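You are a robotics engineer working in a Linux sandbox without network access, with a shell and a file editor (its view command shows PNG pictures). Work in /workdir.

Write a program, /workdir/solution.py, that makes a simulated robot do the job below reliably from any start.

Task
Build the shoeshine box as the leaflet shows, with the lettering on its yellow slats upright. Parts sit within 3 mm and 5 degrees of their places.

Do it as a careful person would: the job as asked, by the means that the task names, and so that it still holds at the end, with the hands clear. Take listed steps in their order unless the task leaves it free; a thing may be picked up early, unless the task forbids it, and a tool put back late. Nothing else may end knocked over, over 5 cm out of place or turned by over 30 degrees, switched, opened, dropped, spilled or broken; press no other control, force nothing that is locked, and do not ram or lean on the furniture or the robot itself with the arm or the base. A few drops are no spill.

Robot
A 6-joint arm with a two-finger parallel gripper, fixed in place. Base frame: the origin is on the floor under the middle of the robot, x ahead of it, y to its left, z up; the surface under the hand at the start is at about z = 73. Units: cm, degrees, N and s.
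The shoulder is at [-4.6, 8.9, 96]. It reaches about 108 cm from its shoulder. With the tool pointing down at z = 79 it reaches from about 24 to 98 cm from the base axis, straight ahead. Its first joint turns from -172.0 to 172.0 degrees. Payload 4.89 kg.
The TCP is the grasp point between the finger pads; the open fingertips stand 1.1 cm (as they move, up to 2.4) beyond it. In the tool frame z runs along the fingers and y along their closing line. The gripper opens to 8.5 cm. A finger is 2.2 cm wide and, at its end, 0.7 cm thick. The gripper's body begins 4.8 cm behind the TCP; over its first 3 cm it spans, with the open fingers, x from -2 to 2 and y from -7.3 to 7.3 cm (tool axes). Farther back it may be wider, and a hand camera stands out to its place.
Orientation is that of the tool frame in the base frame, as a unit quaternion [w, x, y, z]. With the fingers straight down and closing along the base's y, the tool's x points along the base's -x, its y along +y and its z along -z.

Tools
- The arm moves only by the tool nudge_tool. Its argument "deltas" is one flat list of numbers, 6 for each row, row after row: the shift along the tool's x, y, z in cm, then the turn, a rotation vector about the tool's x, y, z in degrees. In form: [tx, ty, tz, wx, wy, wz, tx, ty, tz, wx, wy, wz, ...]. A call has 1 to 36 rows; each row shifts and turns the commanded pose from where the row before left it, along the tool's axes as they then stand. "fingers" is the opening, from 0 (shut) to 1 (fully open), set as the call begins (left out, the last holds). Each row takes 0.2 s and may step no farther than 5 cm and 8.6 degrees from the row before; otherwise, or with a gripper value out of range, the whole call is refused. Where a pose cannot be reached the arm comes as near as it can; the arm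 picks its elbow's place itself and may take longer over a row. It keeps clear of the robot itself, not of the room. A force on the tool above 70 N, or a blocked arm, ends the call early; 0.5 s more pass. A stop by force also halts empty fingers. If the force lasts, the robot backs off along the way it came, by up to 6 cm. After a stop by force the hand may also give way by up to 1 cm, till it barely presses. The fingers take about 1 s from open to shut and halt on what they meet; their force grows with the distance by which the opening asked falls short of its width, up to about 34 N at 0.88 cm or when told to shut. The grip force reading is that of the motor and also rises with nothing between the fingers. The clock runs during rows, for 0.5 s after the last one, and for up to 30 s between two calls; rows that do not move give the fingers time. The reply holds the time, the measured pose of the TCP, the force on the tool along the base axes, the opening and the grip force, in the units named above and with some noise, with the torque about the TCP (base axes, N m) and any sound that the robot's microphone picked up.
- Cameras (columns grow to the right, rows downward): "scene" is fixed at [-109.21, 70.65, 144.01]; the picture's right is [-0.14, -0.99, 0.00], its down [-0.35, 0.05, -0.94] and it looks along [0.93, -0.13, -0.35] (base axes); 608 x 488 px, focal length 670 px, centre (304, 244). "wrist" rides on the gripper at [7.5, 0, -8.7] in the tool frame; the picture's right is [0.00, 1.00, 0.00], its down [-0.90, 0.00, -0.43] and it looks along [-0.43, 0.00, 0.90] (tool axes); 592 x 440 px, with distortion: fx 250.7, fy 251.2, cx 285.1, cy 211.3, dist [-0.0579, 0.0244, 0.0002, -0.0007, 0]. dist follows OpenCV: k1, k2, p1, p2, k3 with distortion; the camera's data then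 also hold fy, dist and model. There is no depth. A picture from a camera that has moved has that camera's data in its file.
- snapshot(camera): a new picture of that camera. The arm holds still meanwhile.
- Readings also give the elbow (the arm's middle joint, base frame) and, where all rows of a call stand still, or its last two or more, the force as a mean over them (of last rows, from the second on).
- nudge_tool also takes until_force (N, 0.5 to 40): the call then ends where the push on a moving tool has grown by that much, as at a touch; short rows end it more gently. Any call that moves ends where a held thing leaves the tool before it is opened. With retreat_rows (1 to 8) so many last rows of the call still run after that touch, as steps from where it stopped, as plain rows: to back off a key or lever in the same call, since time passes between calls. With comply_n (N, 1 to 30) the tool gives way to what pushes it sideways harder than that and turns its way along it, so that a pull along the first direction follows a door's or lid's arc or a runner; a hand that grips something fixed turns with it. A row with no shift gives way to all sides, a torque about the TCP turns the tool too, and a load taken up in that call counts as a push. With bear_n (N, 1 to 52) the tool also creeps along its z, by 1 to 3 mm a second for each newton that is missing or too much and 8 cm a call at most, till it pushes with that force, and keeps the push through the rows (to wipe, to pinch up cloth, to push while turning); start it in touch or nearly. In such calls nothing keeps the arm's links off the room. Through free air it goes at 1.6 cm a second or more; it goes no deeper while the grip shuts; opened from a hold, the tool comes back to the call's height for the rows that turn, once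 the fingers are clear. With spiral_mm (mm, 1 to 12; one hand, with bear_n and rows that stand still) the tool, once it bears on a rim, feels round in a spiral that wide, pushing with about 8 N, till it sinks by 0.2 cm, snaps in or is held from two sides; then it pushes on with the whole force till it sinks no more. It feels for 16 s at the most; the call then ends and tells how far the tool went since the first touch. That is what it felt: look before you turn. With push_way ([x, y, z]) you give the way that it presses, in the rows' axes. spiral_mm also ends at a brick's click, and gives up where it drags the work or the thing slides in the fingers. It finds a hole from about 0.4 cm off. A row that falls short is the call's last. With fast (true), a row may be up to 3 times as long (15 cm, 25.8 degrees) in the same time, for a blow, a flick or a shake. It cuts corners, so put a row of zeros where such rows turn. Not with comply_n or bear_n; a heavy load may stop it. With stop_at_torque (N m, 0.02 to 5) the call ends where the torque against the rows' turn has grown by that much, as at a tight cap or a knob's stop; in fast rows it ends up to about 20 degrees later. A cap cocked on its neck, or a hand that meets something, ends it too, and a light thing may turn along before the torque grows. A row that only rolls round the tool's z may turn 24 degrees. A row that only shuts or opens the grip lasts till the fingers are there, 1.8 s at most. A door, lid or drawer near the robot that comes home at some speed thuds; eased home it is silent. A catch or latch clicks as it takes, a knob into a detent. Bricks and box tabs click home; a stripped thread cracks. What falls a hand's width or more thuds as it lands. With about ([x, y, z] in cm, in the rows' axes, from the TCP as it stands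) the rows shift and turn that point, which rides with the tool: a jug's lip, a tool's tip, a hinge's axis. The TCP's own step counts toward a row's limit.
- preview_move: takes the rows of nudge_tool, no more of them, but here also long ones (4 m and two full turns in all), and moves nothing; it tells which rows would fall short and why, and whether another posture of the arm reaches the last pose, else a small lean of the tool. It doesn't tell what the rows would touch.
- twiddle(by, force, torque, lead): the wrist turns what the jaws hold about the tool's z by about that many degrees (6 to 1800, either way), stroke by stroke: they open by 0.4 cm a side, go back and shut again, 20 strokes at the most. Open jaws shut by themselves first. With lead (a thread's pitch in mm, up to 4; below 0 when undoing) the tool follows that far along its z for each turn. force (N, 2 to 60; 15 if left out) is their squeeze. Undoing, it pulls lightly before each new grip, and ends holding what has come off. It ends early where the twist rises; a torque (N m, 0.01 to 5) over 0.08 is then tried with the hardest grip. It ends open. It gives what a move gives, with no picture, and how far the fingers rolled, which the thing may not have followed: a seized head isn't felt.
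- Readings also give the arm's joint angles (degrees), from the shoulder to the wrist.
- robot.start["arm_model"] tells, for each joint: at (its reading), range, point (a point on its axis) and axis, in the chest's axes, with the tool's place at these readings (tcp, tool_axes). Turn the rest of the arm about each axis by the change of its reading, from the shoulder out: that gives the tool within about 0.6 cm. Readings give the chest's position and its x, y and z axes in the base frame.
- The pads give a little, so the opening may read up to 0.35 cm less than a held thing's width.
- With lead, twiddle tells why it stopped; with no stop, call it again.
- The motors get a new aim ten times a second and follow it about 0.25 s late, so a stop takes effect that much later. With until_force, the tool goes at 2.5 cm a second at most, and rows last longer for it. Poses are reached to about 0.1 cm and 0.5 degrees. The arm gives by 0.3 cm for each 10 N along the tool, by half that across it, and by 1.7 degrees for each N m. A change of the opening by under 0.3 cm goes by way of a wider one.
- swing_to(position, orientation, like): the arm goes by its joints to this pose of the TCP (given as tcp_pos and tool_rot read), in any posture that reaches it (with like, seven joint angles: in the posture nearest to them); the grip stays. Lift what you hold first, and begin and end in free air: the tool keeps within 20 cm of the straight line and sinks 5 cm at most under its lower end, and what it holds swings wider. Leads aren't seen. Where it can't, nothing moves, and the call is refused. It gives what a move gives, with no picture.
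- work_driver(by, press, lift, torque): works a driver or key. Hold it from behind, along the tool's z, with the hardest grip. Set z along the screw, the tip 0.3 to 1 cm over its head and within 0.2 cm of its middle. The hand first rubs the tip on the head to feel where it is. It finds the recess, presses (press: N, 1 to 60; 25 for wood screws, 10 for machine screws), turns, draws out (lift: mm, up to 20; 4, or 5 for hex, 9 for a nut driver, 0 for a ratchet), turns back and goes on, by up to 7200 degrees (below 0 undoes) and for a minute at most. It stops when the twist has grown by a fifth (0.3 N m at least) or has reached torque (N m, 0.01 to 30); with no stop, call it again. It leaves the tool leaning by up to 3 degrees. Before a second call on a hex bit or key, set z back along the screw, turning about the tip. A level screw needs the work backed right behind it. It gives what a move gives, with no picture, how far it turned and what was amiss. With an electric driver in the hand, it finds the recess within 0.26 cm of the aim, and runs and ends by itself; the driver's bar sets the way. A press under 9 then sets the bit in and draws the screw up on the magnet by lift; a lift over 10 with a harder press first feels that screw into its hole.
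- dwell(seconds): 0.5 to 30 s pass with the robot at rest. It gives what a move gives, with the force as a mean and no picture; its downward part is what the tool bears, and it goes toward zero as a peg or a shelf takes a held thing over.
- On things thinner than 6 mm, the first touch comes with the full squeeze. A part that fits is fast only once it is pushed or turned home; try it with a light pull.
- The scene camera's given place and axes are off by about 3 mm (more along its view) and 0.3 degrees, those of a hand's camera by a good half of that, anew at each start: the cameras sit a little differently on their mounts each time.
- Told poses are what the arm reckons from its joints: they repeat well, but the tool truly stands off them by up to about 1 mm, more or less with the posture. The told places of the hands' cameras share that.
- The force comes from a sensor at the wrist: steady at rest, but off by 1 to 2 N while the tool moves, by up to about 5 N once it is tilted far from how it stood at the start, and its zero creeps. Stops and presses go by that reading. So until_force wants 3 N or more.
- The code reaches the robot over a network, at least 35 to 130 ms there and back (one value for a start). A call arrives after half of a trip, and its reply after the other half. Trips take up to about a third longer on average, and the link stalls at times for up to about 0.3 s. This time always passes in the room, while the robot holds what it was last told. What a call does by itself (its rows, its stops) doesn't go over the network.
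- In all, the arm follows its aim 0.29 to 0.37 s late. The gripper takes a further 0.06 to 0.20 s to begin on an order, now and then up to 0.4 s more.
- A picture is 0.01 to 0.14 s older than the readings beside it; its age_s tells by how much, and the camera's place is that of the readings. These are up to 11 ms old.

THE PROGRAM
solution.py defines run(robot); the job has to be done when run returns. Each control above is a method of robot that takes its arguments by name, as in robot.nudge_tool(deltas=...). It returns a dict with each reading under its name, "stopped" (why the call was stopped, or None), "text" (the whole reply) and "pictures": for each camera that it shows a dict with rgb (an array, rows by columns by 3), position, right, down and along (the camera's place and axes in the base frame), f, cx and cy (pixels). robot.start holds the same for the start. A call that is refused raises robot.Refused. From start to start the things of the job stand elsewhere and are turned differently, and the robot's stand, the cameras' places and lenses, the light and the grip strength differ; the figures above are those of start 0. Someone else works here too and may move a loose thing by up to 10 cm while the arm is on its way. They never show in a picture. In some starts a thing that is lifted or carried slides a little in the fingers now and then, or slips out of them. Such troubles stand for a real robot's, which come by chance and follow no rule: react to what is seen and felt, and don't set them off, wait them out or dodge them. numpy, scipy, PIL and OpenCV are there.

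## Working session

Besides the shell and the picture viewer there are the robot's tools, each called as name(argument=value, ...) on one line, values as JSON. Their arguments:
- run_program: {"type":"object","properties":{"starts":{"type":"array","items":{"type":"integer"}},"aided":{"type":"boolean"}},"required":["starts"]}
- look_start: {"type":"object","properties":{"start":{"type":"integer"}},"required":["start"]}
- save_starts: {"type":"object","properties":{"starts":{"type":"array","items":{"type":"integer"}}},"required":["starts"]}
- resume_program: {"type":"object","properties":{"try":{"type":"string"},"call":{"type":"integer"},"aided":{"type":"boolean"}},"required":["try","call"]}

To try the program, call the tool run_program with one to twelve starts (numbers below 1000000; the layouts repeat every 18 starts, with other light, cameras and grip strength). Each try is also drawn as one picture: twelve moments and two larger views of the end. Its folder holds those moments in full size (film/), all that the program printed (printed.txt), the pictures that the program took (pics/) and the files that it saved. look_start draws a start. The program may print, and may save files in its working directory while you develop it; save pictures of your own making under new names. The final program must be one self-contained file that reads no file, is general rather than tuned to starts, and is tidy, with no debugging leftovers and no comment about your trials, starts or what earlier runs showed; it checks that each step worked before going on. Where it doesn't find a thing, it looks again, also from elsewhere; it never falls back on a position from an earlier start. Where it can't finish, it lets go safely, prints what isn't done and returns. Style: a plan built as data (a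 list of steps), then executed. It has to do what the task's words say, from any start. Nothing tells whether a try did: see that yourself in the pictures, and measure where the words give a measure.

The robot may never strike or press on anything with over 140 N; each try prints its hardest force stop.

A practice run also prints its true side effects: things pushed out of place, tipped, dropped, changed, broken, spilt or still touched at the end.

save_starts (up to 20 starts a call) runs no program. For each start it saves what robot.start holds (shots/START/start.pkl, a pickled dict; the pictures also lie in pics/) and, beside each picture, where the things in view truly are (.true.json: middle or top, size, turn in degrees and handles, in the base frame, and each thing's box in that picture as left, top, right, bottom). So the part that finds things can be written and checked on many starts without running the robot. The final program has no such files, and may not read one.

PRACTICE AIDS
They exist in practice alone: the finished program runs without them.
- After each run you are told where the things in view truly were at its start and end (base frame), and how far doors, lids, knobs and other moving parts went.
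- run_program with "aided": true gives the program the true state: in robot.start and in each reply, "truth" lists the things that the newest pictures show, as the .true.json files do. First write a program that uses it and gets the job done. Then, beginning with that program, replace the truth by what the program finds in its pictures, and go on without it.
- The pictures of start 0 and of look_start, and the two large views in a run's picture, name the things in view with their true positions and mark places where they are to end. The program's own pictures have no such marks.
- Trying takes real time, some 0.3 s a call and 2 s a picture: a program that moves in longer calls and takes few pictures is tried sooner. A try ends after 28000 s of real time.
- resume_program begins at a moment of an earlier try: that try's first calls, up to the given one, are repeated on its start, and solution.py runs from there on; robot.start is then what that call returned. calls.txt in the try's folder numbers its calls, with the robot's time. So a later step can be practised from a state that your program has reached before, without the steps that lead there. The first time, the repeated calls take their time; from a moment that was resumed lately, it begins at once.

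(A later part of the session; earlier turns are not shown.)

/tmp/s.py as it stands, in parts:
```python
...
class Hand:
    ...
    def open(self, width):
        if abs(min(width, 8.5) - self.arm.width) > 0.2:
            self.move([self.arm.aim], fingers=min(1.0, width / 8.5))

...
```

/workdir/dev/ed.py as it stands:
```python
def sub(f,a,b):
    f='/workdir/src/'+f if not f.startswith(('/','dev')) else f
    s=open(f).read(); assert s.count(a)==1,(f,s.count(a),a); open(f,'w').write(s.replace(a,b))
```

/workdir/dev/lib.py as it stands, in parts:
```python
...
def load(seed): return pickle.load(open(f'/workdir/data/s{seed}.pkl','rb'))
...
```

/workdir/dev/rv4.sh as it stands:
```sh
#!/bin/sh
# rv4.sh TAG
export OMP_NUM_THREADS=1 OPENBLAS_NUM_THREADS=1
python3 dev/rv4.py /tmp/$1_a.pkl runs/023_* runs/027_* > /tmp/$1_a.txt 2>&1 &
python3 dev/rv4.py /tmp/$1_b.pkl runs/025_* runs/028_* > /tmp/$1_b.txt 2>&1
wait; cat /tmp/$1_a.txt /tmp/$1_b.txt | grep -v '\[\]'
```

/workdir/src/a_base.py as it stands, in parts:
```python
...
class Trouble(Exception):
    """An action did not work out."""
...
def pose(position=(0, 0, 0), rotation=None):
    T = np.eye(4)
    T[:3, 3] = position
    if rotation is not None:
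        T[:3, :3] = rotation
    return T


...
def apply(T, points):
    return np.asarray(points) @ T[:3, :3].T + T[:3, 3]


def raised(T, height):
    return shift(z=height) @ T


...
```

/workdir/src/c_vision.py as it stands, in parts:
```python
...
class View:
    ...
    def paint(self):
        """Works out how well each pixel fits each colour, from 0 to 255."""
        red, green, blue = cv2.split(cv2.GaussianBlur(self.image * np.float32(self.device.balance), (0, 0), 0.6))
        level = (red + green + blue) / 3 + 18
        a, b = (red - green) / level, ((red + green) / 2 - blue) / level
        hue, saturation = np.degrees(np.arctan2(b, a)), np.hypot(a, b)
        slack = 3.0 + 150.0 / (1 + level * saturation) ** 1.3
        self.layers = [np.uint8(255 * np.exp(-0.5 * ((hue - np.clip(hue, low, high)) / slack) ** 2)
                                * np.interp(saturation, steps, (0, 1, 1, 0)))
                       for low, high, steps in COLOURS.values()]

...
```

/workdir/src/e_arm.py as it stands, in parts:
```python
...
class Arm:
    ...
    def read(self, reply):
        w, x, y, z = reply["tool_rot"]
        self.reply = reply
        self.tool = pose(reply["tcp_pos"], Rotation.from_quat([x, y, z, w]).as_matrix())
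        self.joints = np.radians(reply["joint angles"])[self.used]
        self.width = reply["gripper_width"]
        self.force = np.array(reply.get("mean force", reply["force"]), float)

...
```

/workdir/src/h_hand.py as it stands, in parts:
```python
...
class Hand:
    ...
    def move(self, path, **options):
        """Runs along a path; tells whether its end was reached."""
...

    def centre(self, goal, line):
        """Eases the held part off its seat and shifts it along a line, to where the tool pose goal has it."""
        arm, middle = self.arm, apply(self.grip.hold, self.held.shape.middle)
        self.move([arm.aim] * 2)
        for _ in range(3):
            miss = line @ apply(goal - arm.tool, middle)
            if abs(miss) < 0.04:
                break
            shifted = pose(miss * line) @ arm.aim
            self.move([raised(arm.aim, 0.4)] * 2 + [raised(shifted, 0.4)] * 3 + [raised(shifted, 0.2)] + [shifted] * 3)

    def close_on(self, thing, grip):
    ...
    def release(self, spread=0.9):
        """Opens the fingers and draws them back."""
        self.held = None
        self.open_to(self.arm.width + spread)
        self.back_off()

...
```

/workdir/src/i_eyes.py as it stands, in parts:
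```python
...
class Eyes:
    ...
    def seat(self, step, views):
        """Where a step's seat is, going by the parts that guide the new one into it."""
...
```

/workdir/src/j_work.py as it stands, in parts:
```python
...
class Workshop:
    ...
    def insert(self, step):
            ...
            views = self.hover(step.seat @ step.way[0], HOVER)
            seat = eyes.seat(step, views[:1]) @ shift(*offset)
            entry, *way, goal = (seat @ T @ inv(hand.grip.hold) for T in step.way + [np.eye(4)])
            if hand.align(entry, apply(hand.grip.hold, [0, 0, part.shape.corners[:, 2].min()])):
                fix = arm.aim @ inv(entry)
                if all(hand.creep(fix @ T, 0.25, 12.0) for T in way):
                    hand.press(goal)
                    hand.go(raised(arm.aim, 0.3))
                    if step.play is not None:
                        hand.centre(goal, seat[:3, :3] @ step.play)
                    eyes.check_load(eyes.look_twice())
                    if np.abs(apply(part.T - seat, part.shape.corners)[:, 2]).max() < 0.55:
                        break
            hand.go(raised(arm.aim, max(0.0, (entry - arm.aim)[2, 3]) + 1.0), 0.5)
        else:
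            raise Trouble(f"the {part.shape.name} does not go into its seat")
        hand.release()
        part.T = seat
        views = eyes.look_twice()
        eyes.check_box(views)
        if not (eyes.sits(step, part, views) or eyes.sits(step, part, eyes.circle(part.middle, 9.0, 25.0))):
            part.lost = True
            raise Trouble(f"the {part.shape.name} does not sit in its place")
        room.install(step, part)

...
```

```bash
cd /workdir && cat > /tmp/cmp.py <<'E'
import pickle,numpy as np
old={**pickle.load(open('/tmp/old_a.pkl','rb')),**pickle.load(open('/tmp/old_b.pkl','rb'))}
new={**pickle.load(open('/tmp/new_a.pkl','rb')),**pickle.load(open('/tmp/new_b.pkl','rb'))}
dq=[]
for r in old:
    o,n=old[r],new[r]
    for name,T,q in n['parts']:
        if T is None: print(r,name,'LOST'); continue
        c=[(np.linalg.norm(T2[:3,3]-T[:3,3]),q2,T2) for n2,T2,q2 in o['parts'] if n2==name and T2 is not None]
        if not c: print(r,name,'new',round(q,2)); continue
        d,q2,T2=min(c,key=lambda e:e[0]); dq.append(q-q2)
        if d>0.25 or q<q2-0.1 or abs(T2[2,2]-T[2,2])>0.2: print(r,name,'moved',round(d,2),round(q2,2),round(q,2),T[2,2].round(2),T2[2,2].round(2))
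    dl=np.linalg.norm(o['leaflet'][:3,3]-n['leaflet'][:3,3])
    if dl>1 or abs(o['racks']-n['racks'])>0.25*o['racks']: print(r,'leaflet',round(dl,1),'racks',o['racks'],n['racks'],'level',o['level'])
print(np.mean(dq),np.min(dq),np.mean([v['dt'] for v in old.values()]),np.mean([v['dt'] for v in new.values()]),max(v['dt'] for v in new.values()))
E
python3 /tmp/cmp.py; grep -n -A14 'divider JOB insert' runs/030_start141/log.txt | cut -c1-190 | head -60
```

```text
023_start101 divider moved 0.34 0.84 0.78 1.0 1.0
023_start102 leaflet 0.0 racks 1335 732 level 66.0
023_start103 leaflet 0.0 racks 1669 872 level 75.0
023_start96 divider moved 0.35 0.83 0.79 1.0 1.0
023_start97 leaflet 0.0 racks 1012 490 level 82.0
023_start98 leaflet 0.3 racks 2287 1362 level 74.0
027_start119 divider moved 0.32 0.81 0.76 1.0 1.0
027_start120 leaflet 0.0 racks 994 461 level 85.0
027_start121 leaflet 0.0 racks 1111 646 level 73.0
027_start123 leaflet 0.0 racks 1034 681 level 61.0
027_start124 leaflet 0.0 racks 864 562 level 88.0
027_start128 leaflet 0.0 racks 378 199 level 57.0
027_start129 leaflet 0.0 racks 1124 779 level 100.0
025_start108 leaflet 0.0 racks 989 720 level 75.0
025_start109 leaflet 0.0 racks 715 421 level 93.0
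025_start110 leaflet 0.0 racks 882 643 level 117.0
025_start111 leaflet 0.0 racks 409 185 level 57.0
025_start114 leaflet 0.0 racks 1064 769 level 55.0
028_start130 leaflet 0.0 racks 1586 1110 level 72.0
028_start131 heel tread new 0.62
028_start131 leaflet 0.0 racks 1809 1099 level 40.0
028_start132 notched slat moved 1.33 0.88 0.63 -0.64 1.0
028_start137 leaflet 0.0 racks 1209 879 level 67.0
-0.003973075962468156 -0.25395150628963814 21.191337393520836 23.0009211240625 49.625052439
77:[309] first divider JOB insert divider [62.  48.  77.6] tilt 0 cost 2.3 w 0.6 2.6 slant 0 1s
78-[314]   confirm divider [(0.79, 96)] [-0.03  0.03  0.02] [-0.2 -0.3 -0. ]
79-[317]   confirm divider [(0.87, 82)] [-0.02  0.01  0.02] [-0.  -0.1 -0.1]
80-[321]   closed 0.6 [-0.73  0.07  0.62] [ 0.07  0.06 -0.09]
81-[324]   load [(0.65, 35), (0.81, 53)] [ 0.   -0.    0.03] [0.  0.3 0. ] bite 1.6
82-[328]   load [(0.61, 35), (0.79, 101)] [-0.04  0.   -0.01] [-0.  -0.5  0. ] bite 1.58
83-[333] STOP  stopped in row 3: the force on the tool changed by [46.47, 54.58, 83.67] [-0.3, 0.3, 1.5]
84-[336]   press 0.06 [-1.68 -1.1  11.7 ] [-0.1, 0.03, -0.01]
85-[341]   load [(0.78, 28), (0.79, 31)] [ 0.04 -0.   -0.04] [-0.   0.1  0. ] bite 1.63
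86-[345]   sits first divider True [(0.85, 82), (0.83, 36)] [ 0.14 -0.01  0.08] [ 0.3 -0.1  0.2]
87:[345] second divider JOB insert divider [65.3 44.6 77.6] tilt 0 cost 2.3 w 0.6 2.6 slant 0 1s
88-[349]   confirm divider [(0.81, 92)] [0.01 0.05 0.02] [-0.2 -0.  -0.1]
89-[352]   confirm divider [(0.88, 87)] [-0.03  0.01  0.01] [ 0.  -0.1  0.1]
90-[356]   closed 0.6 [-2.73  1.2   0.65] [ 0.09  0.16 -0.2 ]
91-[359]   load [(0.65, 36), (0.87, 61)] [-0.    0.    0.04] [ 0. -0.  0.] bite 1.46
92-[364]   load [(0.66, 38), (0.83, 78)] [ 0.17 -0.01  0.27] [0.  3.4 0. ] bite 1.38
93-[370]   press 0.22 [-5.46 -4.87 16.  ] [0.01, 0.03, 0.01]
94-[374]   load [(0.75, 26), (0.17, 14)] [-0.11 -0.01 -0.16] [ 0.  -0.4 -0. ] bite 1.52
95-[378]   sits second divider True [(0.87, 85), (0.45, 17)] [0.16 0.11 0.04] [-0.2  0.3  0. ]
96:[378] third divider JOB insert divider [68.7 41.3 77.6] tilt 0 cost 0.0 w 0.6 2.6 slant 0 1s
97-[383]   confirm divider [(0.77, 84)] [-0.01  0.04  0.02] [-0.1 -0.2  0.1]
98-[386]   confirm divider [(0.79, 82)] [-0.01 -0.01  0.02] [ 0.  -0.1 -0.1]
99-[390]   closed 0.6 [-0.67  0.    0.88] [-0.06 -0.02 -0.02]
100-[393]   load [(0.67, 40), (0.82, 67)] [-0.    0.    0.03] [0.  0.1 0. ] bite 2.35
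101-[397]   load [(0.66, 40), (0.85, 90)] [-0.1  -0.01 -0.06] [-0.  -0.2 -0. ] bite 2.41
102-[403]   press 0.12 [-1.86 -1.47 11.55] [-0.11, 0.04, 0.02]
103-[409]   load [(0.58, 39), (0.71, 19)] [-0.05 -0.01  0.01] [-0.  -0.1 -0. ] bite 2.4
104-[413]   sits third divider True [(0.76, 82), (0.68, 23)] [ 0.06 -0.01  0.04] [0.  0.3 0.1]
105-[413] top board JOB insert top board [16.1 93.1 74.7] tilt 5 cost 2.3 w 5.6 7.6 slant 5 1s
106-[417]   confirm top board [(0.93, 214)] [-0.05 -0.02  0.02] [ 0.2  0.  -0.1]
107-[420]   confirm top board [(0.92, 154)] [ 0.01 -0.    0.01] [-0.  0.  0.]
108-[424]   closed 5.6 [-0.45 -0.3   1.19] [ 0.03 -0.01 -0.1 ]
109-[427]   load [(0.87, 92), (0.93, 123)] [-0.03 -0.01  0.03] [ 0.3 -0.2  0. ] bite 1.05
110-[431]   load [(0.84, 95), (0.92, 142)] [ 0.14 -0.01  0.43] [-0.   3.3  0. ] bite 1.03
```

```bash
cd /workdir && sed -i 's|level = (red + green + blue) / 3 + 18|level = (red + green + blue) / 3 + 8|' src/c_vision.py && sed -n 55,90p src/c_vision.py && grep -n -A32 'def check_load' src/i_eyes.py && (nohup sh dev/rv4.sh new2 > /tmp/rv4_new2.out 2>&1 &) ; sed -n '365,378p' runs/030_start141/moves.txt | cut -c1-170
```

```text
        rgb = np.asarray(picture["rgb"], np.uint8)
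        self.size = np.array(rgb.shape[1::-1]) + 2 * self.MARGIN
        maps = cv2.initUndistortRectifyMap(lens, np.array(picture.get("dist", [0.0] * 5), float), None, self.lens,
                                           tuple(self.size), cv2.CV_32FC1)
        self.image = cv2.remap(rgb, *maps, cv2.INTER_CUBIC, borderMode=cv2.BORDER_REPLICATE).astype(np.float32)
        self.clear = cv2.remap(np.ones(rgb.shape[:2], np.uint8), *maps, cv2.INTER_NEAREST)
        self.clear &= 1 - cv2.dilate(self.robot_outline(body), np.ones((7, 7), np.uint8))
        self.clear = cv2.erode(self.clear, np.ones((5, 5), np.uint8), borderValue=0)
        self.paint()

    def paint(self):
        """Works out how well each pixel fits each colour, from 0 to 255."""
        red, green, blue = cv2.split(cv2.GaussianBlur(self.image * np.float32(self.device.balance), (0, 0), 0.6))
        level = (red + green + blue) / 3 + 8
        a, b = (red - green) / level, ((red + green) / 2 - blue) / level
        hue, saturation = np.degrees(np.arctan2(b, a)), np.hypot(a, b)
        slack = 3.0 + 150.0 / (1 + level * saturation) ** 1.3
        self.layers = [np.uint8(255 * np.exp(-0.5 * ((hue - np.clip(hue, low, high)) / slack) ** 2)
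                                * np.interp(saturation, steps, (0, 1, 1, 0)))
                       for low, high, steps in COLOURS.values()]

    def edges(self):
        """How near each pixel is to a clear edge, from 0 to 255."""
        smooth = np.log(cv2.GaussianBlur(self.image, (0, 0), 0.8).clip(0) + 15)
        slope = np.hypot(cv2.Sobel(smooth, -1, 1, 0), cv2.Sobel(smooth, -1, 0, 1)).max(2)
        clarity = np.uint8(np.interp(slope, (0.15, 0.6), (0, 255)))
        return cv2.blur(cv2.dilate(clarity, np.ones((2, 2))), (2, 2), anchor=(0, 0))

    @property
    def camera(self):
        return self.told @ self.device.mount

    def project(self, points):
        local = apply(inv(self.camera), points)
        return local[..., :2] / np.maximum(local[..., 2:], 0.5) * self.f + self.centre, local

231:    def check_load(self, views):
232-        """Finds how the held part lies in the fingers by now, if the views show enough of it."""
233-        held, grip, tool = self.hand.held, self.hand.grip, self.arm.tool
234-        if agreement(held, views, self.room.things)[1] < 25:
235-            return
236-        wide, tips = grip.width > WIDE, shift(z=fingertip(grip.width))
237-        pads = tool @ tips @ shift(z=-grip.bite / 2) @ turn(Y, heading(-tool[2, [2, 0]]))
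238-        turns = 2.0 if wide else 0.12, 2.0, 2.0 if held.shape in (SOLE, HEEL) else 0.12
239-        weight = certainty((0.08, 0.012, 0.3), turns, pads[:3, :3], pads[:3, 3] - held.middle)
240-        slides = [shift(z=z) for z in np.arange(0, max(grip.bite, 0) + 0.4, 0.7)]
241-        twists = [turn(Y, degrees) for degrees in either(8, 16, 28, 42, 58, 75)]
242-        twists += [shift(x=x) for x in either(1.2, 2.5)]
243-        twists += [turn(X, degrees) for degrees in either(9, 18, 28)] * wide
244-        quality, T = 0.0, tool @ grip.hold
245-        for changes in (slides, [slide @ twist for slide in slides[::2] for twist in twists]):
246-            if quality < 1.35 * SURE[held.shape]:
247-                starts = [pads @ change @ inv(pads) @ tool @ grip.hold for change in changes]
248-                value = best_fit(held, views, self.room.things, starts, weight)
249-                if value > max(0.2, quality + 0.08):
250-                    quality, T = value, held.T
251-        held.T, hold = T, inv(tool) @ T
252-        grip.bite -= (inv(tips) @ hold @ inv(grip.hold) @ tips)[2, 3]
253-        grip.hold = hold
254-
255-    def seat(self, step, views):
256-        """Where a step's seat is, going by the parts that guide the new one into it."""
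257-        room = self.room
258-        guides = [part for part in room.box if part.shape in step.guides]
259-        trials = [Thing(part.shape, part.T) for part in guides]
260-        fit(trials, views, [thing for thing in room.things if thing not in guides], (2.5, 1.5),
261-            {trials[0]: (trials[0].T, certainty((0.08, 0.08, 0.03), (0.1, 0.1, 0.4)))}, rigid=True)
262-        return trials[0].T @ inv(guides[0].T) @ room.floor.T @ step.seat
263-
511 953.3 1 {'fingers': np.float64(0.91)} [34.66, 81.17, 87.36] [-0.4, -0.02, 0.65] [-0.03, -0.06, 0.03] 7.72 
512 954.7 3 {} [34.97, 81.3, 81.49] [-0.2, -0.1, 0.6] [0.01, -0.04, 0.01] 7.72 
514 957.4 9 {'until_force': 6.0} [35.1, 81.3, 77.48] [-0.8, 0.3, 1.0] [-0.05, -0.12, 0.02] 7.72 
515 959.2 5 {'until_force': 4.0} [35.08, 81.31, 76.57] [-0.4, 0.1, 0.7] [-0.01, -0.07, 0.02] 7.72 
516 961.5 1 {'fingers': 0.0} [35.05, 81.31, 76.58] [-1.59, -2.15, 0.71] [-0.06, -0.03, 0.0] 5.72 
517 962.8 3 {} [35.04, 81.32, 76.58] [-2.19, -2.92, 0.56] [-0.07, 0.0, 0.01] 5.72 
518 965.2 8 {} [35.05, 81.32, 82.58] [-0.1, -0.4, -0.7] [0.05, -0.02, 0.0] 5.72 
521 972.9 32 {} [35.43, 58.88, 98.79] [-0.2, 0.4, -0.2] [-0.04, -0.04, 0.0] 5.72 
522 975.2 4 {'until_force': 9.0} [35.5, 58.87, 95.77] [-1.0, -0.2, 0.1] [0.03, -0.17, 0.03] 5.72 
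525 977.8 7 {'until_force': 6.0} [35.35, 58.89, 93.16] [-1.3, 0.4, 0.1] [-0.07, -0.21, 0.03] 5.72 
526 979.2 3 {} [35.35, 58.89, 93.17] [-1.06, 0.19, 0.31] [-0.04, -0.16, 0.01] 5.72 
527 981.8 9 {'until_force': 9.0} [35.3, 58.92, 91.68] [0.1, 2.3, 5.8] [-0.13, 0.04, 0.02] 5.72 
528 983.2 3 {} [35.29, 58.91, 91.68] [-0.11, 2.3, 5.77] [-0.15, 0.06, 0.03] 5.72 
529 985.1 6 {} [35.31, 58.92, 91.66] [-2.7, -0.6, 11.24] [-0.21, 0.13, 0.02] 5.72 
```

```bash
cd /workdir && timeout 560 python3 dev/g8.py 2>&1 | tail -42
```

```text
023_start94 first [-0.01  0.06  0.01  0.01 -0.03 -0.04 -3.41] seat-floor 0.02
023_start94 secon [-0.08  0.   -0.07 -0.08 -0.05 -0.05 -3.54] seat-floor -0.02
023_start94 third [-0.04 -0.07  0.05  0.05 -0.06 -0.08 -0.19] seat-floor 0.05
023_start95 first [ 0.13  0.13  0.15  0.15  0.13  0.06 -3.35] seat-floor -0.01
023_start95 secon [ 0.16  0.1   0.12  0.12  0.1   0.1  -3.38] seat-floor -0.02
023_start95 third [-0.1  -0.02 -0.02 -0.03 -0.07 -0.08 -0.02] seat-floor -0.01
023_start96 first [-0.01  0.05  0.08  0.08  0.06  0.08 -3.28] seat-floor 0.04
023_start96 secon [ 0.01  0.07  0.1   0.13  0.08  0.15 -3.46] seat-floor -0.02
023_start96 third [ 0.03  0.06  0.09  0.09  0.08  0.09 -0.05] seat-floor -0.03
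023_start97 first [ 0.01  0.06  0.09  0.08  0.09  0.02 -3.22] seat-floor 0.01
023_start97 secon [-0.14 -0.13 -0.1  -0.09 -0.1  -0.08 -3.15] seat-floor 0.03
023_start97 third [ 0.1   0.08  0.12  0.12  0.05  0.04 -0.02] seat-floor 0.01
023_start98 first [-0.01 -0.01  0.03  0.02 -0.03 -0.03 -3.25] seat-floor 0.01
023_start98 secon [-0.19 -0.1  -0.14 -0.14 -0.1  -0.1  -3.27] seat-floor 0.01
023_start98 third [ 0.13  0.13  0.15  0.15  0.09  0.08 -0.02] seat-floor 0.0
023_start99 first [ 0.11  0.09  0.24  0.24  0.15  0.17 -3.33] seat-floor -0.01
023_start99 secon [ 0.05  0.    0.06  0.06  0.11  0.16 -3.29] seat-floor -0.02
023_start99 third [0.08 0.06 0.03 0.15 0.14 0.15 0.02] seat-floor 0.01
023_start100 first [ 0.03  0.02  0.09  0.09  0.01  0.   -3.29] seat-floor -0.03
023_start100 secon [ 0.03  0.04  0.12  0.11  0.07  0.05 -3.34] seat-floor -0.01
023_start100 third [ 0.03  0.03  0.06  0.07 -0.03  0.   -0.02] seat-floor 0.0
023_start101 first [ 0.06  0.07  0.09  0.09  0.08  0.04 -3.54] seat-floor 0.02
023_start101 secon [ 0.05  0.1   0.08  0.08  0.06  0.07 -3.05] seat-floor -0.02
023_start101 third [ 0.1   0.1   0.09  0.08  0.05  0.05 -0.1 ] seat-floor -0.03
023_start102 first [-0.03 -0.02  0.02  0.02  0.06  0.06 -3.31] seat-floor -0.01
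023_start102 secon [ 0.07  0.06  0.04  0.04  0.14  0.13 -3.26] seat-floor 0.02
023_start102 third [ 0.2   0.07  0.04  0.04  0.09  0.12 -0.02] seat-floor 0.01
023_start103 first [-0.03 -0.01  0.02  0.02  0.02  0.04 -3.34] seat-floor -0.0
023_start103 secon [ 0.03 -0.02  0.07  0.17  0.11  0.16 -3.4 ] seat-floor 0.04
023_start103 third [ 0.07  0.12  0.16  0.16  0.15  0.16 -0.04] seat-floor 0.0
023_start104 first [-0.06 -0.04  0.02  0.02  0.03  0.02 -3.37] seat-floor 0.03
023_start104 secon [-0.03  0.    0.03  0.02  0.02  0.02 -3.21] seat-floor -0.02
023_start104 third [-0.02 -0.01  0.09  0.09  0.05  0.04  0.1 ] seat-floor 0.02
023_start105 first [ 0.11  0.08  0.13  0.12  0.12  0.04 -3.28] seat-floor -0.01
023_start105 secon [-0.05 -0.09  0.05  0.03  0.15 -0.04 -3.23] seat-floor -0.02
023_start105 third [ 0.06 -0.05  0.1   0.1   0.06  0.05  0.09] seat-floor 0.01
mean [ 0.023  0.028  0.063  0.068  0.053  0.046 -2.218]
std [0.081 0.065 0.071 0.075 0.07  0.075 1.556]
resid mean [0.005 0.04  0.045 0.03  0.023] std [0.049 0.053 0.055 0.059 0.061]
```

```bash
cd /workdir && awk '$1>=357 && $1<=378' runs/030_start141/moves.txt | cut -c1-170; python3 dev/show.py 030_start141 363 373 377 -z 2>&1 | tail -3; ls -t v | head -3
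```

```text
357 668.4 8 {} [67.83, 47.01, 88.7] [-0.2, 0.1, -0.4] [-0.02, -0.04, -0.01] 0.6 
360 676.2 33 {} [34.4, 55.02, 102.68] [0.3, 0.1, -0.2] [-0.01, 0.04, 0.0] 0.6 
361 681.0 6 {'until_force': 9.0} [34.39, 55.08, 93.7] [0.1, 0.2, 0.3] [-0.02, 0.0, 0.01] 0.6 
362 682.1 2 {} [34.29, 55.26, 93.69] [-0.6, 0.2, 0.2] [-0.03, -0.1, 0.0] 0.6 
365 684.5 6 {'until_force': 6.0} [34.41, 55.18, 91.2] [-0.3, -0.2, -0.1] [0.02, -0.03, 0.01] 0.6 
366 685.9 3 {} [34.41, 55.18, 91.19] [-0.21, -0.01, -0.09] [0.0, -0.02, 0.02] 0.6 
367 693.9 36 {'until_force': 9.0} [34.38, 55.13, 84.19] [-3.6, -3.2, 5.5] [0.11, -0.06, 0.02] 0.6 
368 695.0 2 {'until_force': 9.0} [34.34, 55.13, 84.05] [-2.7, -4.7, 9.4] [0.1, 0.0, 0.01] 0.6 
369 696.4 3 {} [34.34, 55.14, 84.05] [-3.02, -4.43, 9.53] [0.02, -0.01, -0.01] 0.6 
370 698.4 6 {} [34.38, 55.11, 84.04] [-5.46, -4.87, 16.0] [0.01, 0.03, 0.01] 0.6 
371 699.6 2 {} [34.37, 55.13, 84.04] [-3.0, -3.8, 10.0] [-0.01, -0.06, -0.01] 0.6 
372 700.7 2 {} [34.36, 55.13, 84.04] [-3.16, -3.85, 9.97] [0.0, -0.06, -0.02] 0.6 
375 703.6 1 {'fingers': 0.18} [34.35, 55.12, 84.05] [-0.21, -0.04, 0.51] [0.01, -0.09, 0.01] 1.48 
376 705.4 5 {} [34.19, 54.99, 89.61] [-0.3, 0.0, -0.4] [0.01, -0.05, -0.02] 1.48 
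show.png
a.png
letters.png
```

```bash
cd /workdir && awk '($1>=335 && $1<=342) || ($1>=402 && $1<=410)' runs/030_start141/moves.txt | cut -c1-170; for r in 131 137; do grep -E 'press|sits .* divider|load' runs/030_start$r/log.txt | grep -B3 'sits .* divider' | cut -c1-150 | head -15; done; cat /tmp/rv4_new2.out
```

```text
335 637.0 6 {} [46.47, 54.59, 83.67] [-0.76, -0.38, 5.12] [0.0, -0.04, 0.01] 0.6 
336 639.0 6 {} [46.5, 54.62, 83.66] [-1.68, -1.1, 11.7] [-0.1, 0.03, -0.01] 0.6 
337 640.1 2 {} [46.5, 54.6, 83.67] [0.3, 1.9, 5.2] [-0.05, -0.03, -0.01] 0.6 
338 641.3 2 {} [46.5, 54.59, 83.67] [0.09, 1.56, 4.96] [-0.04, -0.07, -0.01] 0.6 
339 643.9 9 {} [46.47, 54.52, 83.66] [-0.93, -0.73, 4.48] [0.04, -0.09, 0.01] 0.6 
342 645.7 1 {'fingers': 0.18} [46.47, 54.53, 83.66] [-0.23, 0.12, 0.72] [-0.05, -0.05, 0.0] 1.48 
402 759.3 3 {} [40.49, 54.85, 82.9] [-1.05, -0.55, 7.42] [-0.07, 0.01, 0.02] 0.6 
403 761.3 6 {} [40.51, 54.87, 82.9] [-1.86, -1.47, 11.55] [-0.11, 0.04, 0.02] 0.6 
404 762.4 2 {} [40.52, 54.89, 82.9] [-1.4, -0.8, 7.5] [-0.09, -0.03, 0.02] 0.6 
405 763.6 2 {} [40.54, 54.89, 82.9] [-1.12, -0.73, 7.35] [-0.05, 0.0, 0.01] 0.6 
406 766.2 9 {} [40.46, 54.78, 82.91] [-0.93, -0.33, 5.46] [-0.07, -0.05, 0.01] 0.6 
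407 768.8 9 {} [40.46, 54.79, 82.91] [-0.75, -0.83, 5.79] [-0.02, 0.04, 0.01] 0.6 
410 771.3 1 {'fingers': 0.18} [40.46, 54.79, 82.92] [0.16, 0.05, 0.84] [-0.04, -0.02, 0.0] 1.48 
[286]   load [(0.28, 35), (0.76, 71)] [-0.02 -0.    0.01] [ 0.  -0.2  0. ] bite 1.69
[295]   press -0.02 [-1.93 -0.96 12.94] [0.02, 0.17, 0.03]
[300]   load [(0.71, 32), (0.73, 15)] [ 0.02 -0.   -0.04] [-0.  -0.3  0. ] bite 1.71
[304]   sits first divider True [(0.7, 84), (0.84, 55)] [ 0.07 -0.03  0.02] [-0.3  0.2  0. ]
--
[324]   load [(0.3, 36), (0.89, 73)] [ 0.   -0.   -0.01] [-0. -0.  0.] bite 1.75
[332]   press 0.07 [-1.18 -0.65 13.35] [-0.05, 0.02, 0.02]
[337]   load [(0.68, 31), (0.77, 18)] [ 0.01 -0.    0.05] [ 0.  -0.4 -0. ] bite 1.67
[341]   sits second divider True [(0.71, 84), (0.9, 55)] [ 0.07 -0.    0.02] [-0.3  0.2  0.2]
--
[362]   load [(0.45, 38), (0.47, 55)] [ 0.01 -0.   -0.07] [-0.  0. -0.] bite 2.38
[370]   press 0.06 [-1.16  0.24 10.28] [0.03, 0.13, 0.0]
[374]   load [(0.59, 40), (0.38, 6)] [ 0.05 -0.   -0.16] [-0.   0.9 -0. ] bite 2.54
[378]   sits third divider True [(0.64, 86), (0.86, 55)] [0.07 0.03 0.05] [-0.2  0.2 -0.1]
--
[248]   load [(0.47, 39), (0.84, 71)] [-0.   -0.   -0.11] [-0.  -0.3 -0. ] bite 1.88
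[254]   press 0.01 [-1.17 -1.39 10.43] [0.18, 0.08, 0.04]
[258]   load [(0.79, 27), (0.77, 25)] [ 0.01 -0.   -0.03] [ 0.  -0.1 -0. ] bite 1.9
[262]   sits first divider True [(0.84, 82), (0.79, 25)] [ 0.05 -0.01  0.04] [-0.  -0.2 -0.2]
--
[282]   load [(0.52, 37), (0.89, 93)] [ 0.01 -0.   -0.06] [-0.  -0.1 -0. ] bite 1.81
[292]   press -0.05 [-1.15 -2.06 11.78] [0.15, 0.11, 0.03]
[296]   load [(0.81, 27), (0.82, 30)] [-0.01 -0.   -0.1 ] [-0.  -0.3  0. ] bite 1.88
[300]   sits second divider True [(0.87, 84), (0.85, 51)] [0.08 0.01 0.02] [-0.2  0.4 -0.2]
--
[322]   load [(0.63, 38), (0.85, 96)] [ 0.05 -0.   -0.07] [ 0.   0.3 -0. ] bite 2.26
[331]   press 0.07 [-1.88 -2.21 11.74] [0.15, 0.1, 0.0]
[336]   load [(0.57, 40), (0.58, 17)] [ 0.01 -0.   -0.06] [-0.   0.2 -0. ] bite 2.32
[340]   sits third divider True [(0.73, 86), (0.72, 40)] [0.07 0.01 0.05] [-0.2 -0.1 -0.3]
--
```

```bash
cd /workdir && python3 - <<'E'
exec(open('dev/ed.py').read())
sub('h_hand.py','''    def centre(self, goal, line):
        """Eases the held part off its seat and shifts it along a line, to where the tool pose goal has it."""
        arm, middle = self.arm, apply(self.grip.hold, self.held.shape.middle)
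        self.move([arm.aim] * 2)
        for _ in range(3):
            miss = line @ apply(goal - arm.tool, middle)
            if abs(miss) < 0.04:
                break
            shifted = pose(miss * line) @ arm.aim
            self.move([raised(arm.aim, 0.4)] * 2 + [raised(shifted, 0.4)] * 3 + [raised(shifted, 0.2)] + [shifted] * 3)
''','''    def centre(self, seat, play):
        """Eases the held part off its seat and shifts it to the middle of the play that it has there."""
        arm, held, line = self.arm, self.held, seat[:3, :3] @ play
        for _ in range(3):
            miss = line @ apply(seat - held.T, held.shape.middle)
            if abs(miss) < 0.05:
                break
            shifted = pose(miss * line) @ arm.aim
            self.move([raised(arm.aim, 0.4)] * 2 + [raised(shifted, 0.4)] * 3 + [raised(shifted, 0.2)] + [shifted] * 3)
''')
sub('j_work.py','''                    if step.play is not None:
                        hand.centre(goal, seat[:3, :3] @ step.play)
''','')
sub('j_work.py','''            raise Trouble(f"the {part.shape.name} does not go into its seat")
        hand.release()
''','''            raise Trouble(f"the {part.shape.name} does not go into its seat")
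        if step.play is not None:
            hand.centre(seat, step.play)
        hand.release()
''')
E
grep -n -A22 'def look(' src/i_eyes.py; grep -n -A12 'def look_twice' src/i_eyes.py; grep -n -A14 'def read' src/e_arm.py; grep -n -B1 -A6 '^def apply' src/a_base.py
```

```text
33:    def look(self, camera="wrist"):
34-        picture, device = self.robot.snapshot(camera=camera)["pictures"][camera], self.cameras[camera]
35-        device.mount = device.belief[0]
36-        return View(picture, device, self.arm.tool, self.arm.width, self.arm.body(self.arm.joints))
37-
38-    def look_twice(self):
39-        return [self.look(), self.look("scene")]
40-
41-    def tour(self, poses):
42-        """Views from as many of the poses as the arm can get to."""
43-        arm, hand, views = self.arm, self.hand, []
44-        load = (hand.held, hand.grip.hold) if hand.held else ()
45-        hang = arm.tool[2, 3] - hand.held.corners[:, 2].min() if load else 0.0
46-        for wish in poses:
47-            for T in [self.room.over(wish, wish[2, 3] + hang + extra) for extra in (0, 5, 10)]:
48-                if self.room.passable([T], arm.width if load else 8.5, 2.2, *load):
49-                    across, down = self.room.route(arm.aim, T, (arm.width, arm.width if load else 8.5), *load)
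50-                    if not hand.move(across + down + [T]):
51-                        raise Trouble("the arm was stopped on its way")
52-                    if not load:
53-                        hand.open_to(8.5)
54-                    arm.trim()
55-                    views.append(self.look())
38:    def look_twice(self):
39-        return [self.look(), self.look("scene")]
40-
41-    def tour(self, poses):
42-        """Views from as many of the poses as the arm can get to."""
43-        arm, hand, views = self.arm, self.hand, []
44-        load = (hand.held, hand.grip.hold) if hand.held else ()
45-        hang = arm.tool[2, 3] - hand.held.corners[:, 2].min() if load else 0.0
46-        for wish in poses:
47-            for T in [self.room.over(wish, wish[2, 3] + hang + extra) for extra in (0, 5, 10)]:
48-                if self.room.passable([T], arm.width if load else 8.5, 2.2, *load):
49-                    across, down = self.room.route(arm.aim, T, (arm.width, arm.width if load else 8.5), *load)
50-                    if not hand.move(across + down + [T]):
26:    def read(self, reply):
27-        w, x, y, z = reply["tool_rot"]
28-        self.reply = reply
29-        self.tool = pose(reply["tcp_pos"], Rotation.from_quat([x, y, z, w]).as_matrix())
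30-        self.joints = np.radians(reply["joint angles"])[self.used]
31-        self.width = reply["gripper_width"]
32-        self.force = np.array(reply.get("mean force", reply["force"]), float)
33-
34-    def link_balls(self, third):
35-        """Balls that fill the arm's links, as (link, middle, radius)."""
36-        _, shoulder, elbow, first, second, flange = self.pivots
37-        side = self.axes[1] * ((shoulder - elbow) @ self.axes[1])
38-        rods = [(1, shoulder, elbow + side, 6.0), (2, elbow, first, 4.8), (2, first, second, 4.6),
39-                (2, first - 3 * self.axes[3], first + 3 * self.axes[3], 6.3),
40-                (4, second - 3 * unit(third - second), third, 4.4), (4, third - 3 * unit(flange - third), flange, 4.2)]
52-
53:def apply(T, points):
54-    return np.asarray(points) @ T[:3, :3].T + T[:3, 3]
55-
56-
57-def raised(T, height):
58-    return shift(z=height) @ T
59-
```

```bash
cd /workdir && for i in $(seq 56); do [ -f /tmp/new2_a.pkl ] && [ -f /tmp/new2_b.pkl ] && break; sleep 10; done; wc -l /tmp/new2_*.txt; cat /tmp/rv4_new2.out
```

```text
 16 /tmp/new2_a.txt
 18 /tmp/new2_b.txt
 34 total
```

```bash
cd /workdir; for i in $(seq 56); do [ -f /tmp/new2_a.pkl ] && [ -f /tmp/new2_b.pkl ] && break; sleep 10; done; wc -l /tmp/new2_*.txt; cat /tmp/rv4_new2.out; pgrep -af rv4; diff -r old/src_026 src | grep -c '^[<>]'; grep -n 'level = ' src/c_vision.py; grep -n 'centre(' src/*.py
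```

```text
 24 /tmp/new2_a.txt
 24 /tmp/new2_b.txt
 48 total
56
68:        level = (red + green + blue) / 3 + 8
src/h_hand.py:80:    def centre(self, seat, play):
src/j_work.py:167:            hand.centre(seat, step.play)
```

```bash
cd /workdir && sed -i 's/new_a/new2_a/; s/new_b/new2_b/' /tmp/cmp.py && python3 /tmp/cmp.py; sed -n 1,8p src/a_base.py; awk 'length>120' src/*.py | wc -l; python3 -m pyflakes --version 2>&1 | head -1
```

```text
028_start131 heel tread new 0.54
5.451119038626195e-06 -0.0012470961762156563 21.191337393520836 25.670634954520835 48.61166847699997
"""Builds the shoeshine box of the leaflet. Lengths are in cm, poses are 4 x 4 matrices."""
import copy
import functools
import itertools
from dataclasses import dataclass, replace

import cv2
import numpy as np
0
python3.13: No module named pyflakes
```

```bash
cd /workdir && cp -r src old/src_031 && cat src/*.py > solution.py && python3 -c "
import importlib.util as u
s=u.spec_from_file_location('s','solution.py'); m=u.module_from_spec(s); s.loader.exec_module(m); print('ok',len(m.PLAN))" && md5sum solution.py && wc -l solution.py && grep -n -E 'open\(|pickle|truth|debug' solution.py
```

```text
ok 12
317777c7bd7e967641d6a638fc29a1aa  solution.py
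2331 solution.py
```

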